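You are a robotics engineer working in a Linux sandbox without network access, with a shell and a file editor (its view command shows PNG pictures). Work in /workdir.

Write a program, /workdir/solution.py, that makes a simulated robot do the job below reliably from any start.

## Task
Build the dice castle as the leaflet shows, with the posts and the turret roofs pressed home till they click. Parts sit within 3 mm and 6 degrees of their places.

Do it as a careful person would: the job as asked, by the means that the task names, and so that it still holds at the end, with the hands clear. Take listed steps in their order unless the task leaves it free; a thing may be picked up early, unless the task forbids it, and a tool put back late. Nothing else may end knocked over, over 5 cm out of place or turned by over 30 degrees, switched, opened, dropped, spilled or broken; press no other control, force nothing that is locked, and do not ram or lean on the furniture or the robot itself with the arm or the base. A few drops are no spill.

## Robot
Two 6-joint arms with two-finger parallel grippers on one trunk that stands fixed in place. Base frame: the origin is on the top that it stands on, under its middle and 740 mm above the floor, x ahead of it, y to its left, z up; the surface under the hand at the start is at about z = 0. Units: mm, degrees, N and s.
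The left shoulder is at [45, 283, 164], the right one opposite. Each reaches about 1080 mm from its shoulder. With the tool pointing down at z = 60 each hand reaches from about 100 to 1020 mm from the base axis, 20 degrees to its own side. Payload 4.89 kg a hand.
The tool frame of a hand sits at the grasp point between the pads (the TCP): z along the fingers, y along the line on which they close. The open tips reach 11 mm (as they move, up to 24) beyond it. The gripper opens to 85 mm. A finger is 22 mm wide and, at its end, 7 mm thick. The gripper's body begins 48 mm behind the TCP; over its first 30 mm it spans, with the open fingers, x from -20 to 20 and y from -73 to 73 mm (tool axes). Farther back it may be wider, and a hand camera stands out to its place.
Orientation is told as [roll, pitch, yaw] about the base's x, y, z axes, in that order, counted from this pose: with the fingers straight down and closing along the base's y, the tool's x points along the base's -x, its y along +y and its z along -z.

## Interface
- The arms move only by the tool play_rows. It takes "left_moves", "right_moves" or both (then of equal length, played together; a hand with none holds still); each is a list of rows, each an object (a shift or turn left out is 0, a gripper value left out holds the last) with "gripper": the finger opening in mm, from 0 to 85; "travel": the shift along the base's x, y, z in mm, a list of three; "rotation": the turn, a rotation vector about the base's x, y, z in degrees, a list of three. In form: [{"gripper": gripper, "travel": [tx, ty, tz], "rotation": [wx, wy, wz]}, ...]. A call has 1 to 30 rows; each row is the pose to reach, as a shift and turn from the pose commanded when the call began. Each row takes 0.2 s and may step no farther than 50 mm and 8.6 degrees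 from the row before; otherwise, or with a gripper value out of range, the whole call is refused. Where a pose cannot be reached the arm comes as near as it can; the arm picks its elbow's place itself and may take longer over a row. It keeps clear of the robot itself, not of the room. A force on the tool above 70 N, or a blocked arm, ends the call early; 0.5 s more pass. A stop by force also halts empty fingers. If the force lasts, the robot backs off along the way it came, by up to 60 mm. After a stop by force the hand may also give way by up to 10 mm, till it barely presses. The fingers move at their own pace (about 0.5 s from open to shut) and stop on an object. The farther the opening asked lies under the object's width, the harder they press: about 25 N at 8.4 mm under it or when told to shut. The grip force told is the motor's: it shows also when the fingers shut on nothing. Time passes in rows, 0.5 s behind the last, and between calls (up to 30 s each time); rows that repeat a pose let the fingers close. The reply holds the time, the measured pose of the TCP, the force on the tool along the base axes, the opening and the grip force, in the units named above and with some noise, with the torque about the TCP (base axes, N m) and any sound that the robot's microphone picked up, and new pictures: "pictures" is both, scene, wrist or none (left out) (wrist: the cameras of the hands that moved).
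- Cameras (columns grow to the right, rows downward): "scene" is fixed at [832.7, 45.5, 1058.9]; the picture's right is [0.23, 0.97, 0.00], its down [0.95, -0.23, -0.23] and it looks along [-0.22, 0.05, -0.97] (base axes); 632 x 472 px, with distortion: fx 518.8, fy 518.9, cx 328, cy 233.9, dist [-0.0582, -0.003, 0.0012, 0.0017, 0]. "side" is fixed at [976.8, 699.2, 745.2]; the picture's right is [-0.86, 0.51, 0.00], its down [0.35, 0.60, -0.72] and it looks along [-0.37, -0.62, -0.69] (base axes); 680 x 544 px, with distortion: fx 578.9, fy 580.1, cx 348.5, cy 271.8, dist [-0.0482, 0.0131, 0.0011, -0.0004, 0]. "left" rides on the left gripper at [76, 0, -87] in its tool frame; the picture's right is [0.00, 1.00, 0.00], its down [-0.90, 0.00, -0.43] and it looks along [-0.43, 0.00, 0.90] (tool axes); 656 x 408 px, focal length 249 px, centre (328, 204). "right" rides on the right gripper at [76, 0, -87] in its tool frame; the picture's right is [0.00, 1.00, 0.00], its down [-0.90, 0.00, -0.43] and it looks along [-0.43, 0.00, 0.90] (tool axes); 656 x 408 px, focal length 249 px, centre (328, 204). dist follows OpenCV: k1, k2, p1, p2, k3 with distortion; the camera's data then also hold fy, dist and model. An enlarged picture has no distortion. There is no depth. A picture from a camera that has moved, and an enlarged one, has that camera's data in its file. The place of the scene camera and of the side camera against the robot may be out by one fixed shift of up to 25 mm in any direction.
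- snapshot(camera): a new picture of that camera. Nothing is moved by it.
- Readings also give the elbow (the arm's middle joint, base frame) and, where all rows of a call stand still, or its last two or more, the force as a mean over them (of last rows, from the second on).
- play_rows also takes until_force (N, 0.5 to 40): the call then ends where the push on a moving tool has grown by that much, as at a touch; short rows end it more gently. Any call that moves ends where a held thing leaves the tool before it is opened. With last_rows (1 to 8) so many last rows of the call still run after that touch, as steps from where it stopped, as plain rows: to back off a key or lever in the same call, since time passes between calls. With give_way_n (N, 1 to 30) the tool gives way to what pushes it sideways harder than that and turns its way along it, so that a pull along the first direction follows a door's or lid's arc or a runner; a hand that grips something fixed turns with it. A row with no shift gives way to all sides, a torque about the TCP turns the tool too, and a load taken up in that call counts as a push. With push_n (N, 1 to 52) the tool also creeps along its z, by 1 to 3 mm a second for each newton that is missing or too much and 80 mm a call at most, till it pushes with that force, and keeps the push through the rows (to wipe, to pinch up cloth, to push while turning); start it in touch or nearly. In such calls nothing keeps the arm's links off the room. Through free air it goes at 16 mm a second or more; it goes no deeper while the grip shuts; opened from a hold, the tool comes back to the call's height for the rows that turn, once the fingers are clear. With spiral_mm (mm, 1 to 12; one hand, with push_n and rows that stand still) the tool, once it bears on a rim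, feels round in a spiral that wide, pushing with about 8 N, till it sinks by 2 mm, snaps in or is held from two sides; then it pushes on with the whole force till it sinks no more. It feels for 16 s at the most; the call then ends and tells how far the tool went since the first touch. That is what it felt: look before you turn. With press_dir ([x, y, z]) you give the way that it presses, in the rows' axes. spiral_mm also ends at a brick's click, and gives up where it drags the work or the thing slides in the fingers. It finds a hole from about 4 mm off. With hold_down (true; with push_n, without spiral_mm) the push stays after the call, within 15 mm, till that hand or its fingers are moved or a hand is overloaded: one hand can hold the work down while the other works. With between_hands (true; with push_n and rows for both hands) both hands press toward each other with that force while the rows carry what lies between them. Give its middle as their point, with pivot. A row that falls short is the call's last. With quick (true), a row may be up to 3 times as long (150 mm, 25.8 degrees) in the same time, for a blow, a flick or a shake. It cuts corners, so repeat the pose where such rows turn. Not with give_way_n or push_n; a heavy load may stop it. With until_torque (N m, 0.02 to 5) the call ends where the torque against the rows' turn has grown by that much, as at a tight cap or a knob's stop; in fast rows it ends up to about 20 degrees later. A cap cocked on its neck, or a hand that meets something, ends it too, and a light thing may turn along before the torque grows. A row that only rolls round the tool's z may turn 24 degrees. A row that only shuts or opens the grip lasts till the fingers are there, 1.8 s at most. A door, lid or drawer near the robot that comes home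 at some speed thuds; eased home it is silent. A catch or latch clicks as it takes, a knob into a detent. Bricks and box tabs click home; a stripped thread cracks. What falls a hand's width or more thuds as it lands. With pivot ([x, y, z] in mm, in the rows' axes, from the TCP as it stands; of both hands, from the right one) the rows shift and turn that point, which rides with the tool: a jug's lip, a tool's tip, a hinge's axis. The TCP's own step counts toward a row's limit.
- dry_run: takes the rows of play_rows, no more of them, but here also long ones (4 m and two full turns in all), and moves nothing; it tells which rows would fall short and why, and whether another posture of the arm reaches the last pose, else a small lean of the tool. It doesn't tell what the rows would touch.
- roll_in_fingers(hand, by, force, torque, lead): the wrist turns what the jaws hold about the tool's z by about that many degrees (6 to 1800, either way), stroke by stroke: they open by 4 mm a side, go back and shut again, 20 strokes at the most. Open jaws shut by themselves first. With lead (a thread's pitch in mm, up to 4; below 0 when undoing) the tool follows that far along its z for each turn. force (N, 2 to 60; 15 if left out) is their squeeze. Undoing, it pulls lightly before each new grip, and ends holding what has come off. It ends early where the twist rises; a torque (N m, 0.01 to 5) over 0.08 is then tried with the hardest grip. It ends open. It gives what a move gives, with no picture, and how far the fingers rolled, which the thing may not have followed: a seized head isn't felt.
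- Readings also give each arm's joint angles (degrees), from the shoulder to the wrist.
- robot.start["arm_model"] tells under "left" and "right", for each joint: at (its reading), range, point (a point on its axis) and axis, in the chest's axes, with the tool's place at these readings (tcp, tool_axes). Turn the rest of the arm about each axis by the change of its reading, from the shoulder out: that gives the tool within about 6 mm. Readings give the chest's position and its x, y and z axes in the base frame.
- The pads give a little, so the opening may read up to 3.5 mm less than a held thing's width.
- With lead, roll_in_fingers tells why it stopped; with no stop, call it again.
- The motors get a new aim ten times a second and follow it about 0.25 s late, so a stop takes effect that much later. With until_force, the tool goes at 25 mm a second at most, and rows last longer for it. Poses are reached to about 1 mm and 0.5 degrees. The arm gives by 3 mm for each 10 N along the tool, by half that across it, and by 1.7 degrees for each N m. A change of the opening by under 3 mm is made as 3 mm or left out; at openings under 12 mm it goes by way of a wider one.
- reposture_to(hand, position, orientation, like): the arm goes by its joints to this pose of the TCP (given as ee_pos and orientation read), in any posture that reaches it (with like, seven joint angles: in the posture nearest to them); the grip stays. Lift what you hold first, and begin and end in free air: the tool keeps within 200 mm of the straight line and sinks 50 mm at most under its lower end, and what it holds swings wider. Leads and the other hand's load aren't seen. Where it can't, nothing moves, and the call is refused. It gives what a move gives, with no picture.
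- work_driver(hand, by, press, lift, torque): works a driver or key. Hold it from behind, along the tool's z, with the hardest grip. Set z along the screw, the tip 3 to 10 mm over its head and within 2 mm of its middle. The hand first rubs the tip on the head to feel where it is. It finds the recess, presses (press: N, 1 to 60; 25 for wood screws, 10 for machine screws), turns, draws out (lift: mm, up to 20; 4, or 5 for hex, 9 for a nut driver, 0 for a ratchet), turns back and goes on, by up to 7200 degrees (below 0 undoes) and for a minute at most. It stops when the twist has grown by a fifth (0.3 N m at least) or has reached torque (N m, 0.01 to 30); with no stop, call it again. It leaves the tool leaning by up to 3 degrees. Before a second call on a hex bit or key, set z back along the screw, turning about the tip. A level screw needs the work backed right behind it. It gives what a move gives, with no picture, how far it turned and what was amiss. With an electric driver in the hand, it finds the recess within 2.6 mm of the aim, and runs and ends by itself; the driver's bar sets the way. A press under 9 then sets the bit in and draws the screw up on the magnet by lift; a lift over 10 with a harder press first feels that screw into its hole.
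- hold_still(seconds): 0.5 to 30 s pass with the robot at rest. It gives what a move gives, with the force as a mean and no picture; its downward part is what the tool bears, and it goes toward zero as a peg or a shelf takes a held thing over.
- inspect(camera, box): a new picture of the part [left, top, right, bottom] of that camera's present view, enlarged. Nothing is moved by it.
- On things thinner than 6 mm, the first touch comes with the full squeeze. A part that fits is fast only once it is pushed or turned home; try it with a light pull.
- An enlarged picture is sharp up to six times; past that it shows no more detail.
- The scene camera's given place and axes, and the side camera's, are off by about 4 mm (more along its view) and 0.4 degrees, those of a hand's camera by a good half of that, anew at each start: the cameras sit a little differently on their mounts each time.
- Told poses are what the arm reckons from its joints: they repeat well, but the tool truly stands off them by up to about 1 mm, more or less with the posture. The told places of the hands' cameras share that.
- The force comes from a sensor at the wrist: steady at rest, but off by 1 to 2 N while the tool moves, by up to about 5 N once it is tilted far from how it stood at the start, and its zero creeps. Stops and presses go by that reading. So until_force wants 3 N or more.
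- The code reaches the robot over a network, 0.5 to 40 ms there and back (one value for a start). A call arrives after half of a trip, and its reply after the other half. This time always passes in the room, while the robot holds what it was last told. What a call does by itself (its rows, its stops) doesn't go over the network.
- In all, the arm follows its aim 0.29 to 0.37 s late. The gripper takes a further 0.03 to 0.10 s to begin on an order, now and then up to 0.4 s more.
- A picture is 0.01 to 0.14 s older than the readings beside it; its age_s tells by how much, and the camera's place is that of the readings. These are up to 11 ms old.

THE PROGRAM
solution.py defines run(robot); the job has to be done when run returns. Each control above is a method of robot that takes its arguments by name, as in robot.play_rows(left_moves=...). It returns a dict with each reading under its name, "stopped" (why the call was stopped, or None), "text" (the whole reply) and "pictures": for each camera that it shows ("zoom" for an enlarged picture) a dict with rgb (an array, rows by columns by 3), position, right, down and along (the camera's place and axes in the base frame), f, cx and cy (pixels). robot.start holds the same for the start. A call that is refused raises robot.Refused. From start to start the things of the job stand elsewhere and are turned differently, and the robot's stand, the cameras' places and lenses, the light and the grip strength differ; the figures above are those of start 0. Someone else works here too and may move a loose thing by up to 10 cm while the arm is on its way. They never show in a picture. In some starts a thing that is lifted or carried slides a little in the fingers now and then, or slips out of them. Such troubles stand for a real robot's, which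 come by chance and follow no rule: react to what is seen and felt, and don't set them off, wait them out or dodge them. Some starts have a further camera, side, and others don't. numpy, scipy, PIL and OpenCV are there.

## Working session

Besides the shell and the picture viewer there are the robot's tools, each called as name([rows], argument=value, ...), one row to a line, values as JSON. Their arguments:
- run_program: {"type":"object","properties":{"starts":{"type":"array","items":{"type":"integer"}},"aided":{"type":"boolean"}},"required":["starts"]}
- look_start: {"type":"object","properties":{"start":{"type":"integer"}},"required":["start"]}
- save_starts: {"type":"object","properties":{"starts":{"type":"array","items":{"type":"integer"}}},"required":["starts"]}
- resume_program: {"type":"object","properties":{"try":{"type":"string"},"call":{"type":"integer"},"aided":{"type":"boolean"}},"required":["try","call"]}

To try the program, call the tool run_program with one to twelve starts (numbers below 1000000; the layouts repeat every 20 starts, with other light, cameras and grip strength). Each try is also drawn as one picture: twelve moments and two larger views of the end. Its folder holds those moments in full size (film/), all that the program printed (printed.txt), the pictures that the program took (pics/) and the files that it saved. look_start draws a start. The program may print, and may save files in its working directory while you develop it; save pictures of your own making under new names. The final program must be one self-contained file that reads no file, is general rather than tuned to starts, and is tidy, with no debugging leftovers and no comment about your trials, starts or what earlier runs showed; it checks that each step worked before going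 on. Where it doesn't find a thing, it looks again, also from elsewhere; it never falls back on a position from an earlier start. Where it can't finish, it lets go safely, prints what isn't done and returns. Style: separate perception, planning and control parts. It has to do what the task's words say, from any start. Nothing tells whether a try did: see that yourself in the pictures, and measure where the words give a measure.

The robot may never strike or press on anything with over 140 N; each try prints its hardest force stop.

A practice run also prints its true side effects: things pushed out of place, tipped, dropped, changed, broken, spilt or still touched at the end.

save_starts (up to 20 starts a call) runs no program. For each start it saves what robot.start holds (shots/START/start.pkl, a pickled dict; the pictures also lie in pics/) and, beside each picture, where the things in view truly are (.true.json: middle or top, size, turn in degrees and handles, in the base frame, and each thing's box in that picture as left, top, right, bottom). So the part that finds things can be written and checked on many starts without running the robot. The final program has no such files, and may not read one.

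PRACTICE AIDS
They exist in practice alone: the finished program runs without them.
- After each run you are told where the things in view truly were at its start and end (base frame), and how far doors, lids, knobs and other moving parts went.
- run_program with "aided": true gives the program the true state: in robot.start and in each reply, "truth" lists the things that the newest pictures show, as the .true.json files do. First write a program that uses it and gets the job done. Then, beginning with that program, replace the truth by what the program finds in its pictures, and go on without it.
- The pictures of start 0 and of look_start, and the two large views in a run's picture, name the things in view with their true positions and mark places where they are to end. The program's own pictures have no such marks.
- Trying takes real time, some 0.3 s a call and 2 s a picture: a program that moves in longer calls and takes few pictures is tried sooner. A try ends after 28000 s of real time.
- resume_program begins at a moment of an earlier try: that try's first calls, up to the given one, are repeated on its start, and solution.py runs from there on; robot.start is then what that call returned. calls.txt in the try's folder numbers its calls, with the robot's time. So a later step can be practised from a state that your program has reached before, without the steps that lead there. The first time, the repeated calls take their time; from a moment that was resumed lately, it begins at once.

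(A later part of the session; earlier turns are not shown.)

```bash
cd /workdir; grep -v -E "saved|STATE|genexpr|own sup|'scene'" runs/042_start98/log.txt | sed -n '/STEP 10/,$p' | cut -c1-200 | head -30; echo; grep -v -E "saved|STATE|genexpr|own sup|'scene'" runs/042_start88/log.txt | sed -n '/STEP 9/,$p' | cut -c1-200 | head -30
```

```text
[  738] STEP 10 yellow baffle
[  738]   plan yellow baffle [615.  285.3  68.6] rpy[0.2 0.4 0.9] truth-model [-0.4 -0.6 -0.9] tilt 4 turn None 0.0 l0w10>l0
[  741]    fit132 grasp yellow baffle v1 sup0.90 d[-0.3 -0.  -0.1 -0.1  3.5 -1. ] sd[0.  0.1 0.3 0.2 0.1 0.1]
[  742]   #417 t973.5 l {'until_force': 5} pos[616.9, 286.2, 88.8] F[-0.2, 0.6, 1.0] w27.9  
[  748]   #421 t981.3 l {} pos[617.1, 286.1, 170.9] F[0.1, 0.5, 0.2] w0.0 stopped in row 3 (left hand): the held thing left the tool 
[  748] DROP yellow baffle [615.8 286.1 151.6] rpy[-0.1  3.8 -0.2]
[  748]   #422 t982.8 r {'seconds': 1.0} pos[616.8, -197.0, 276.1] F[0.7, 0.6, 0.3] w24.4  
[  749] PRINT Setback: the yellow baffle isn't where it was
[  749]    at check_load < play < _play < grip < _play < follow < travel < insert < mount < _mount < persist
[  768]   search yellow baffle 3 views -> [625.7 287.4  61.6] rpy[-22.   55.1 -21.7] tilt 58 s0.50 truth-model [ 4.7  0.7 20.1] tilt 15 turn None (11s)
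[  795]   search yellow baffle 3 views -> None (16s)
[  795] PRINT Setback: the yellow baffle isn't where it was
[  795]    at examine < choose < fetch < mount < _mount < persist
[  817]   search yellow baffle 3 views -> None (11s)
[  868]   search yellow baffle 8 views -> [636.  284.   41.4] rpy[-3.4 60.7 -2.1] tilt 61 s0.51 truth-model [-4.7  0.5 40.7] tilt 15 turn None (32s)
[  895]   search yellow baffle 3 views -> None (15s)
[  895] PRINT Setback: the yellow baffle isn't where it was
[  895]    at examine < choose < fetch < mount < _mount < persist
[  927]   search yellow baffle 3 views -> [629.4 284.9  58.4] rpy[ -0.9  44.9 179.6] tilt 45 s0.40 truth-model [ 6.4 -1.1 23.1] tilt 15 turn None (19s)
[  951]   search yellow baffle 3 views -> None (14s)
[  951] PRINT Setback: the yellow baffle isn't where it was
[  951]    at examine < choose < fetch < mount < _mount < persist
[  978]   search yellow baffle 3 views -> None (13s)
[ 1051]   search yellow baffle 8 views -> [613.8 288.7  66.7] rpy[-15.6  12.6   1.6] tilt 20 s0.45 truth-model [ 3.1 -2.5  9. ] tilt 15 turn None (52s)
[ 1084]   search yellow baffle 3 views -> None (19s)
[ 1084] PRINT Setback: the yellow baffle isn't where it was
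[ 1084]    at examine < choose < fetch < mount < _mount < persist
[ 1118]   search yellow baffle 3 views -> [629.6 284.8  58.4] rpy[ -0.8  45.5 179.9] tilt 46 s0.39 truth-model [ 6.  -0.9 23.1] tilt 15 turn None (19s)
[ 1144]   search yellow baffle 3 views -> None (16s)
[ 1144] PRINT Setback: the yellow baffle isn't where it was

[ 1565] STEP 9 orange baffle
[ 1565]   plan orange baffle [650.1 324.9  67.6] rpy[  -0.2    0.5 -179.6] truth-model [0.3 0.2 0.1] tilt 1 turn None 0.0 l1w10>l0
[ 1569]    fit127 grasp orange baffle v1 sup0.92 d[ 0.3  0.8  1.  -0.1 -0.7 -0.2] sd[0.  0.1 0.3 0.1 0.1 0.1]
[ 1570]   #436 t1372.9 l {'until_force': 5} pos[649.7, 325.9, 88.6] F[0.4, 0.2, -0.7] w27.9  
[ 1579]    fit128 castle_views base v2 sup0.76 d[0.2 0.1 0.1 0.  0.1 0. ] sd[0.1 0.1 0.1 0.1 0.1 0.1]
[ 1579]    fit129 castle_views post v1 sup0.76 d[-0.  -0.1  0.2 -0.   0.   0. ] sd[0.2 0.1 0.4 0.2 0.2 0.1]
[ 1579]    fit130 castle_views post v1 sup0.73 d[-0.2 -0.1 -0.  -0.1  0.  -0.1] sd[0.4 0.2 0.4 0.1 0.2 0.1]
[ 1579]    fit131 sight_load orange baffle v2 sup0.82 d[-0.5 -0.7 -0.8 -0.2  0.1  0. ] sd[0.1 0.1 0.1 0.1 0.1 0.1]
[ 1581] DROP orange baffle [619.2 185.3 197. ] rpy[ -0.4  -0.  179.7]
[ 1582]   #444 t1387.3 r {'seconds': 1.0} pos[499.4, 89.5, 263.1] F[-0.2, 1.3, -0.7] w30.1  
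[ 1582] PRINT Setback: the orange baffle isn't where it was
[ 1582]    at check_load < play < _play < grip < _play < line < line_up < insert < mount < _mount < persist
[ 1586]    fit132 castle_views base v1 sup0.81 d[ 0.6 -0.6 -0.2  0.  -0.1 -0.1] sd[0.2 0.1 0.2 0.1 0.1 0.1]
[ 1587]    fit133 castle_views post v1 sup0.86 d[-0. -0.  0.  0.  0.  0.] sd[0.2 0.1 0.2 0.1 0.1 0.1]
[ 1591]    fit134 castle_views base v1 sup0.63 d[-0.1 -0.3  0.2  0.   0.1 -0.1] sd[0.1 0.1 0.3 0.1 0.1 0.1]
[ 1591]    fit135 castle_views post v1 sup0.72 d[ 0.1  0.   0.1  0.1 -0.   0.1] sd[0.1 0.1 0.3 0.1 0.2 0.1]
[ 1593]    fit136 <lambda> orange baffle v2 sup0.29 d[-1.5  0.7 -1.5  0.1  1.9 -0. ] sd[0.3 0.2 0.3 0.3 0.5 0.2]
[ 1593] PRINT Setback: the orange baffle isn't where it was
[ 1593]    at confirm < mount < _mount < persist
[ 1613]   search orange baffle 3 views -> None (9s)
[ 1666]   search orange baffle 8 views -> [764.5 618.5  70.9] rpy[ -65.7   36.1 -164.3] tilt 71 s0.40 truth-model [-168.4 -453.2   18. ] tilt 20 turn None (31s)
[ 1694]   search orange baffle 3 views -> None (7s)
[ 1694] PRINT Setback: the orange baffle isn't where it was
[ 1694]    at examine < choose < fetch < mount < _mount < persist
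[ 1729]   search orange baffle 3 views -> None (21s)
[ 1790]   search orange baffle 8 views -> [751.6 650.1  36.7] rpy[ 140.8  -14.2 -154.4] tilt 139 s0.41 truth-model [-163.8 -450.7   15.1] tilt 20 turn None (27s)
[ 1820]   search orange baffle 3 views -> None (10s)
[ 1820] PRINT Setback: the orange baffle isn't where it was
[ 1820]    at examine < choose < fetch < mount < _mount < persist
[ 1856]   search orange baffle 3 views -> None (19s)
```

```bash
cd /workdir; ls; wc -l src/*.py; ls dev; ls runs | tail -20
```

```text
__pycache__
dev
m1.png
m2.png
pics
runs
shots
solution.py
src
start0
tools_montage.py
    89 src/a_geometry.py
   122 src/b_shapes.py
   177 src/c_kit.py
   284 src/d_fit.py
   376 src/e_find.py
   311 src/f_plan.py
   276 src/g_choose.py
   225 src/h_control.py
   164 src/i_job.py
   184 src/j_survey.py
   176 src/k_fetch.py
   178 src/l_fit.py
   111 src/m_build.py
  2673 total
build.sh
bycall.py
data.py
dbg.py
dbg2.py
drop.py
drops.txt
e1.py
e2.py
e3.py
e4.py
ed.py
exp.py
final_v1.py
flip.py
hooks.py
kin.py
kitp.py
leaflets.pkl
lg.sh
lib0.py
lib1.py
mk.sh
probe.py
px.py
r1.py
r2.py
r3.py
r4.py
r5.py
r6.py
r7.py
r8.py
r9.py
rect.py
resume.txt
shapefit.py
trace.py
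upto.txt
036_start74
037_start75
037_start76
037_start77
037_start78
037_start79
037_start80
038_start75
038_start80
039_start82
039_start84
039_start85
039_start86
040_start85
041_start85
042_start83
042_start87
042_start88
042_start98
042_start99
```

```bash
cd /workdir; cat src/e_find.py
```

```text
# ======================================================================================
# Perception: finding things anywhere on the table
# ======================================================================================

def paint_layers(views, masks, name, corner, cell, counts, fewest=2):
    """For a block of cells (z, y, x): how well the views whose masks show a cell agree that it has this paint."""
    sums = np.zeros((*counts, 2), np.float32)
    for view, mask in zip(views, masks):
        image = np.dstack([np.log(view.paint(name) + 0.2) * mask, mask])
        for level, layer in enumerate(sums):
            layer += cv2.warpPerspective(image, view.homography(corner + Z * level * cell, cell), counts[:0:-1],
                                         flags=cv2.INTER_LINEAR | cv2.WARP_INVERSE_MAP)
    agreement = np.exp(sums[..., 0] / np.maximum(sums[..., 1], 1e-3)) - 0.2
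    return np.where(sums[..., 1] > fewest - 0.5, agreement, np.float32(0.25))


class Mat(collections.namedtuple("Mat", "pose half")):
    """The mat's middle and axes (y along its longer side), and half its size."""

    def margin(self, points):
        """How far points lie within the mat's edges."""
        return np.min(self.half - np.abs(apply(inverse(self.pose), points)[..., :2]), axis=-1)

    def height(self, points, border=5):
        """The height of what lies under points: the mat, taken a border wider, or the table."""
        return MAT_THICKNESS * (self.margin(points) > -border)

    def spot(self, x, y, z=0.0):
        """A point given in shares of the half size from the middle, and a height above the mat."""
        return apply(self.pose, (*(self.half * (x, y)), z))


def find_mat(views):
    """The mat, or None if it isn't seen."""
    corner, cell = np.array([100, -900, MAT_THICKNESS]), 3
    seen = np.any([paint_layers([view], [view.open_pixels], "mat", corner, cell, (1, 600, 350), 1)[0] > 0.6
                   for view in views], axis=0)
    labels, count = ndimage.label(ndimage.binary_closing(ndimage.binary_opening(seen, iterations=4), iterations=6))
    if count == 0:
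        return None
    rows, columns = np.nonzero(labels == np.argmax(np.bincount(labels.ravel())[1:]) + 1)
    middle, size, angle = cv2.minAreaRect(np.float32(np.column_stack([columns, rows]) * cell + corner[:2]))
    if size[0] > size[1]:
        size, angle = size[::-1], angle + 90
    return Mat(shift(*middle, MAT_THICKNESS) @ turn(Z, (angle + 90) % 180 - 90), np.array(size) / 2)


def best_place(view, paint, inside, outside, middle, leeway):
    """The pose on the table, about a middle (x, y, heading), at which a paint shows inside and not outside."""
    image, dice = (cv2.blur(view.paint(paint), (5, 5)) - 0.4) * view.open_pixels, np.random.default_rng(0)

    def merits(places):
        axes = Rotation.from_euler("z", places[:, 2:], degrees=True).as_matrix()
        pixels = [view.project(np.einsum("nij,pj->npi", axes, points) + places[:, None] * (1, 1, 0))
                  for points in (inside, outside)]
        return np.subtract(*(np.sum(sample(image, spots) * view.contains(spots), axis=1) for spots in pixels))

    places = middle + dice.uniform(-1, 1, (2000, 3)) * leeway
    for size in (25, 12, 6, 3, 1.5):
        places = np.repeat(places[np.argsort(-merits(places))[:10]], 40, axis=0)
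        places += dice.normal(size=places.shape) * size * (1, 1, 0.25)
    x, y, heading = places[np.argmax(merits(places))]
    return shift(x, y) @ turn(Z, heading)


def mat_motion(view, mat, riders):
    """How the mat has been moved together with the things that ride on it; None if a view shows them in place."""
    rim = np.array([place for along in np.linspace(-1, 1, 16) for side in (-1, 1)
                    for place in ((along, side, 1), (side, along, 1))])
    inside, outside = (np.vstack([rim * (*mat.half + sign * border, MAT_THICKNESS) for border in (4, 12, 35)])
                       for sign in (-1, 1))
    middle = (*mat.pose[:2, 3], np.degrees(np.arctan2(mat.pose[1, 0], mat.pose[0, 0])))
    motion = best_place(view, "mat", inside, outside, middle, (120, 120, 25)) @ inverse(levelled(mat.pose, 0))
    if np.linalg.norm(apply(motion @ mat.pose, inside) - apply(mat.pose, inside), axis=1).max() < 12:
        return None
    still, moved = (Fit([(shape, guess @ pose) for shape, pose in riders], spread((4, 4, 0.3), (0.03, 0.03, 0.6)),
                        [view], most=120, pivot=mat.pose[:3, 3]) for guess in (np.eye(4), motion))
    return levelled(moved.motion @ motion, 0) if moved.support > still.support + 0.08 else None


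def find_leaflet(view):
    """The pose of the leaflet, whose board leans back toward the robot; None if it isn't seen well."""
    across, up = np.meshgrid(np.linspace(-0.5, 0.5, 10), np.linspace(0, 1, 8))
    rim = (np.abs(across) == 0.5) | (up % 1 == 0)
    inside = on_leaflet(across.ravel() * (LEAFLET_WIDTH - 24), up.ravel() * (LEAFLET_LENGTH - 24) + 12)
    outside = on_leaflet(across[rim] * (LEAFLET_WIDTH + 50), up[rim] * (LEAFLET_LENGTH + 50) - 25)
    guesses = [best_place(view, "paper", inside, outside, (400, 50, heading), (200, 450, 10))
               for heading in (-40, -20, 0, 20, 40)]
    fits = [Fit([(LEAFLET.shape, guess)], spread((12, 12, 3), (0.2, 0.2, 2.5)), [view]) for guess in guesses]
    best = max(fits, key=lambda fit: fit.support ** 2 * sum(matches.count for matches in fit.matches))
    return levelled(best.pose, 0) if best.support > 0.7 else None


@functools.lru_cache(maxsize=None)
def probes(shape, gap):
    """Points that should show each of a shape's paints, and points round it that don't: (paint, points, weight)."""
    dice = np.random.default_rng(0)
    groups = []
    for paint in sorted({solid.paint for solid in shape.solids}):
        skin = Shape([solid for solid in shape.solids if solid.paint == paint], skin_step=shape.skin_step).skin
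        groups.append((paint, dice.permutation(skin)[:60], np.sqrt(len(skin))))
    total = sum(weight for _, _, weight in groups)
    around = dice.uniform(shape.low - 2 * gap, shape.high + 2 * gap, (4000, 3))
    around = around[np.abs(shape.depth(around) - 1.3 * gap) < 0.4 * gap][:60]
    main = max(groups, key=lambda group: group[2])[0]
    return [(paint, points, weight / total) for paint, points, weight in groups] + [(main, around, -0.6)]


class Sighting:
    """A thing that may be there (with its holder, if it stands in one), and the pixels for and against it."""

    def __init__(self, thing, shape, views, fit=None):
        self.thing, self.shape = thing, shape
        self.quality, self.support = (fit.quality, fit.support) if fit else (1.0, 0.0)
        self.stands = shape is not thing.shape
        self.patches = []
        for view in views:
            outlines = [view.outline(solid, thing.pose) for solid in shape.solids]
            corners = np.vstack(outlines)
            low = np.clip(corners.min(axis=0, initial=1e4), 0, view.size).astype(int)
            high = np.clip(corners.max(axis=0, initial=0) + 2, low, view.size).astype(int)
            window = np.s_[low[1]:high[1], low[0]:high[0]]
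            masks = collections.defaultdict(lambda: np.zeros((high - low)[::-1], np.uint8))
            for solid, outline in zip(shape.solids, outlines):
                if len(outline) and np.all(high > low):
                    cv2.fillConvexPoly(masks[solid.paint], np.int32(16 * (outline - low)), 1, shift=4)
            votes = [np.where(mask, view.paint(paint, window) - 0.4, -1) for paint, mask in masks.items()]
            votes = np.max(votes, axis=0) if votes else np.zeros((high - low)[::-1])
            self.patches.append((window, votes > -1, np.where(votes > -1, votes, 0)))

    def weigh(self, unexplained):
        """Sums up the evidence in pixels that nothing else explains; returns it per pixel covered."""
        gain = area = 0.0
        for (window, covers, votes), mask in zip(self.patches, unexplained):
            gain += np.sum(votes * mask[window])
            area += np.sum(covers * (0.3 + 0.7 * mask[window]))
        self.worth = gain * self.quality
        return gain / max(area, 50)

    def claim(self, unexplained):
        for (window, _, votes), mask in zip(self.patches, unexplained):
            mask[window][votes > 0] = 0


# A way to lie: the turn, the shape (with its holder, if it stands in one), and the heights of its lowest point.
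Rest = collections.namedtuple("Rest", "pose shape floors")


def usual_rests(kind):
    is_on_mat = lambda shape: shape is not kind.shape or kind in (BASE, STAND)
    return [Rest(pose, shape, (MAT_THICKNESS,) * 2 if is_on_mat(shape) else (0, MAT_THICKNESS))
            for pose, shape in kind.rests]


def laid_out_rests(kind):
    """Things that only fall over by mishap stand in their holders."""
    return usual_rests(kind)[-1:] if kind.is_slender else usual_rests(kind)


def odd_rests(kind):
    """A thing that has dropped may also lie on top of others, or lean on them in any way."""
    downs = [bearing(azimuth, elevation) for elevation in range(-90, 91, 18)
             for azimuth in np.arange(0, 360 / kind.turns, 18 / max(np.cos(np.radians(elevation)), 0.01))]
    raised = [Rest(pose, shape, floors) for pose, shape in kind.rests if shape is kind.shape
              for floors in ((6, 16), (16, 26))]
    return usual_rests(kind) + raised + [Rest(align(down, -Z), kind.shape, (0, 12)) for down in downs]


class Search:
    """Finds things by their paints in a block of space that several views show, then by their edges."""

    def __init__(self, views, mat, low, high, known=(), cell=3.0):
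        self.views, self.mat, self.known, self.cell = views, mat, list(known), cell
        self.corner, self.far_corner = np.array(low, float), np.array(high, float)
        self.counts = tuple(int(count) for count in ((np.array(high) - low) / cell + 1)[::-1])
        self.volumes, self.masks = {}, [view.open_pixels.copy() for view in views]
        for thing in self.known:
            Sighting(thing, thing.shape, views).claim(self.masks)

    def volume(self, paint):
        if paint not in self.volumes:
            self.volumes[paint] = paint_layers(self.views, self.masks, paint, self.corner, self.cell, self.counts)
            for thing in self.known:
                self._erase(thing, self.volumes[paint])
        return self.volumes[paint]

    def _erase(self, thing, volume):
        corners = self._cells(apply(thing.pose, thing.shape.vertices))
        low = np.clip(corners.min(axis=0) - 2, 0, self.counts).astype(int)
        high = np.clip(corners.max(axis=0) + 3, 0, self.counts).astype(int)
        for level in range(low[0], high[0]):
            cells = np.mgrid[level:level + 1, low[1]:high[1], low[2]:high[2]].reshape(3, -1).T
            points = apply(inverse(thing.pose), self.corner + cells[:, ::-1] * self.cell)
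            volume[tuple(cells[thing.shape.depth(points) < 2.5].T)] = 0

    def _cells(self, points):
        return ((points - self.corner) / self.cell)[..., ::-1]

    def scores(self, shape, poses):
        total = 0
        for paint, points, weight in probes(shape, 2 * self.cell):
            cells = self._cells(np.einsum("nij,pj->npi", poses[:, :3, :3], points) + poses[:, None, :3, 3])
            values = ndimage.map_coordinates(self.volume(paint), np.moveaxis(cells, -1, 0), order=1)
            total = total + weight * values.mean(axis=1)
        return total

    def _guesses(self, kind, rests):
        """(score, pose, rest) where the paints match best, for each way that the thing may rest."""
        guesses = []
        for rest in rests:
            span = 360 / kind.turns if abs(rest.pose[2, 2]) > 0.99 else 360
            corners = apply(rest.pose, rest.shape.vertices)
            steps = max(1, int(np.radians(span) * np.ptp(corners[:, :2], axis=0).max() / (4 * self.cell)))
            for heading in np.arange(steps) * span / steps:
                pose = shift(z=np.mean(rest.floors) - corners[:, 2].min()) @ turn(Z, heading) @ rest.pose
                places = self._best_places(kind.shape, pose, rest.floors[0] > 0)
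                if len(places):
                    poses = np.array([shift(*place) @ pose for place in places])
                    guesses += [(score, pose, rest) for score, pose in zip(self.scores(kind.shape, poses), poses)]
        return sorted(guesses, key=lambda guess: -guess[0])

    def _best_places(self, shape, pose, on_mat):
        levels, rows, columns = self.counts
        total = np.zeros((rows, columns), np.float32)
        for paint, points, weight in probes(shape, 2 * self.cell):
            cells = np.rint((apply(pose, points[:30]) - Z * self.corner[2]) / self.cell).astype(int)
            for x, y, z in cells[(cells[:, 2] >= 0) & (cells[:, 2] < levels)]:
                part = self.volume(paint)[z, max(y, 0):rows + min(y, 0), max(x, 0):columns + min(x, 0)]
                top, left = max(-y, 0), max(-x, 0)
                total[top:top + part.shape[0], left:left + part.shape[1]] += np.float32(weight / len(cells)) * part
        peaks = np.argwhere((total > 0.15) & (total == cv2.dilate(total, np.ones((7, 7)))))
        peaks = peaks[np.argsort(-total[tuple(peaks.T)])]
        places = self.corner + np.column_stack([peaks[:, ::-1], np.zeros(len(peaks))]) * self.cell
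        centres = places + apply(pose, shape.centre)
        margins = np.minimum(centres - self.corner, self.far_corner - centres)[:, :2].min(axis=1)
        return places[(margins > 0.7 * min(shape.radius, 50)) & (self.mat.height(centres) >= on_mat)][:10, :2]

    def _climb(self, kind, pose, rest):
        """Improves a pose by random trials that keep it at its rest's height."""
        dice, stands = np.random.default_rng(0), rest.shape is not kind.shape
        freedom = np.array([1, 1, 0, 0.1, 0.1, 1] if stands else [1, 1, 0.5, 0.5, 0.5, 1])
        for size in self.cell * np.array([1, 0.8, 0.6, 0.4]):
            steps = dice.normal(size=(60, 6)) * size * freedom
            steps[0] = 0
            poses = np.tile(pose, (len(steps), 1, 1))
            poses[:, :3, :3] = Rotation.from_rotvec(steps[:, 3:] / kind.shape.radius).as_matrix() @ pose[:3, :3]
            poses[:, :3, 3] = apply(pose, kind.shape.centre) + steps[:, :3] - poses[:, :3, :3] @ kind.shape.centre
            if not stands:
                lowest = (poses[:, 2, :3] @ kind.shape.vertices.T).min(axis=1) + poses[:, 2, 3]
                poses[:, 2, 3] += np.clip(lowest, *rest.floors) - lowest
            pose = poses[np.argmax(self.scores(kind.shape, poses))]
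        return pose

    def _places(self, kind, rests, count):
        """For each of the most promising places, some unlike guesses (pose, rest) for each way to rest."""
        places = []
        for score, pose, rest in self._guesses(kind, rests)[:3000]:
            centre = apply(pose, kind.shape.centre)
            near = [place for place in places if np.hypot(*(place[0] - centre)[:2]) < min(kind.shape.radius, 30)]
            if not near and len(places) < count and (not places or score > 0.35 * places[0][1]):
                places.append((centre, score, [(pose, rest)]))
            elif near and score > 0.5 * near[0][1] and len(near[0][2]) < 50:
                rivals = [other for other, other_rest in near[0][2] if other_rest is rest]
                if len(rivals) < 4 and not any(alike(kind, pose, other, 1000, 35) for other in rivals):
                    near[0][2].append((pose, rest))
        return [guesses for _, _, guesses in places]

    def _sightings(self, kind, guesses):
        """Fits those guesses at a place whose outlines agree best with the views."""
        rough = [Sighting(Thing(kind, self._climb(kind, pose, rest)), rest.shape, self.views) for pose, rest in guesses]
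        rough = sorted((guess for guess in rough if guess.weigh(self.masks) > 0), key=lambda guess: -guess.worth)
        for guess in rough[:8]:
            if guess.worth > 0.5 * rough[0].worth:
                pose, per_mm = guess.thing.pose, np.degrees(1 / guess.shape.radius)
                rounds = [((3, 3, 0.6), (1.2, 1.2, 4 * per_mm))] if guess.stands else [
                    ((4.5, 4.5, 2), np.array([1.5, 1.5, 6]) * per_mm), (2, 2.5 * per_mm)]
                for mm, degrees in rounds:
                    fit = Fit([(guess.shape, pose)], spread(mm, degrees), self.views, self.known, (1, 0.3, 0), most=60)
                    pose = fit.pose
                if fit.support > 0.35:
                    yield Sighting(Thing(kind, pose), guess.shape, self.views, fit)

    def find(self, wanted, rests_of=usual_rests):
        """Sightings of up to so many things of each kind: those that explain most of what the views show."""
        pool, unexplained = [], [mask.copy() for mask in self.masks]
        for kind in wanted:
            similar = sum(count for other, count in wanted.items() if other.paint == kind.paint)
            for guesses in self._places(kind, rests_of(kind), similar + 4):
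                pool += self._sightings(kind, guesses)
        places = []
        while pool := sorted((one for one in pool if one.weigh(unexplained) * one.support > 0.06),
                             key=lambda one: one.worth):
            best = pool[-1]
            best.claim(unexplained)
            rivals = [one for one in pool if overlap(best.thing, one.thing)]
            places.append({one.thing.kind: one for one in rivals})
            pool = [one for one in pool if one not in rivals]
        # Parts that look alike are told apart best all together, since it is known how many there are of each.
        kinds = list(collections.Counter(wanted).elements())
        worth = np.array([[place[kind].worth if kind in place else 0 for place in places] for kind in kinds])
        return [places[j][kinds[i]] for i, j in zip(*linear_sum_assignment(worth, maximize=True)) if worth[i, j] > 0]

    def find_one(self, kind):
        """A thing resting in a usual way, if that explains the views well, else in any way; or None."""
        found = self.find({kind: 1})
        if not found or found[0].support < 0.7:
            found = self.find({kind: 1}, odd_rests)
        if found and kind is POST and not found[0].stands:
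            if is_end_for_end(found[0].thing.pose, self.views, self.known):
                found[0].thing.pose = found[0].thing.pose @ POST_FLIP
        return found[0] if found else None


def is_end_for_end(pose, views, others):
    """Whether close views show a post's foot where its pin is thought to be."""
    body, foot, pin, *ribs = POST.shape.solids
    ends, shaft = Shape([foot, pin]), (Shape([body, *ribs]), pose)
    as_thought, flipped = (Fit([(ends, guess)], spread(0.4, 0.2), views, [shaft, *others], (1, 0))
                           for guess in (pose, pose @ POST_FLIP))
    return flipped.support > as_thought.support + 0.1


def overlap(a, b):
    """Whether two sightings claim the same space."""
    if np.linalg.norm(a.centre - b.centre) > a.shape.radius + b.shape.radius:
        return False
    return any(np.mean(one.shape.depth(apply(inverse(one.pose) @ two.pose, two.shape.skin[::5])) < 2.5) > 0.2
               for one, two in ((a, b), (b, a)))


def alike(kind, a, b, mm, degrees):
    """Whether two poses put a thing of this kind in about the same place, seen through its symmetries."""
    centres = apply(a, kind.shape.centre), apply(b, kind.shape.centre)
    return np.linalg.norm(centres[0] - centres[1]) < mm and gap_between(nearest_twin(kind, a, b), b)[1] < degrees


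def nearest_twin(kind, pose, other):
    """Of the poses that look the same as this one, the one that is turned least from the other."""
    return max((pose @ symmetry for symmetry in kind.symmetries), key=lambda twin: np.sum(twin[:3, :3] * other[:3, :3]))


def twist_between(start, end, pivot):
    motion = end @ inverse(start)
    return np.concatenate([apply(motion, pivot) - pivot, turn_between(start, end)])


def levelled(pose, height):
    """A standing thing's pose, set upright at that height."""
    return shift(*pose[:2, 3], height) @ frame(axes=(align(pose[:3, 2], Z) @ pose)[:3, :3])


def calibrate(views, thing, mounts):
    """Refines the hand cameras' mounts, and the pose of a thing on the mat, so that all views of it agree."""
    seen = []
    for view in views:
        fit = Fit([thing], spread(4, 1.2), [view])
        if fit.support > 0.5:
            noise = fit.covariance + spread(0.3, 0.05) ** 2
            seen.append((view, inverse(view.camera) @ fit.pose, np.linalg.inv(np.linalg.cholesky(noise))))
    standing = levelled(thing.pose, MAT_THICKNESS - thing.shape.low[2])
    scales = np.array([(20, 20, 0.5, 0.1, 0.1, 5)] + [(2.5, 2.5, 2.5, 0.3, 0.3, 0.3)] * len(mounts))

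    def corrected(values):
        steps = values.reshape(-1, 6) * scales
        return (nudged(standing, steps[0], thing.centre),
                {side: mounts[side] @ nudged(np.eye(4), step, np.zeros(3)) for side, step in zip(mounts, steps[1:])})

    def misses(values):
        pose, cameras = corrected(values)
        return np.concatenate([values] + [
            weight @ twist_between(pose, view.tool @ cameras[view.side] @ local, thing.centre)
            for view, local, weight in seen])

    return corrected(least_squares(misses, np.zeros(scales.size), loss="soft_l1", f_scale=2).x)
```

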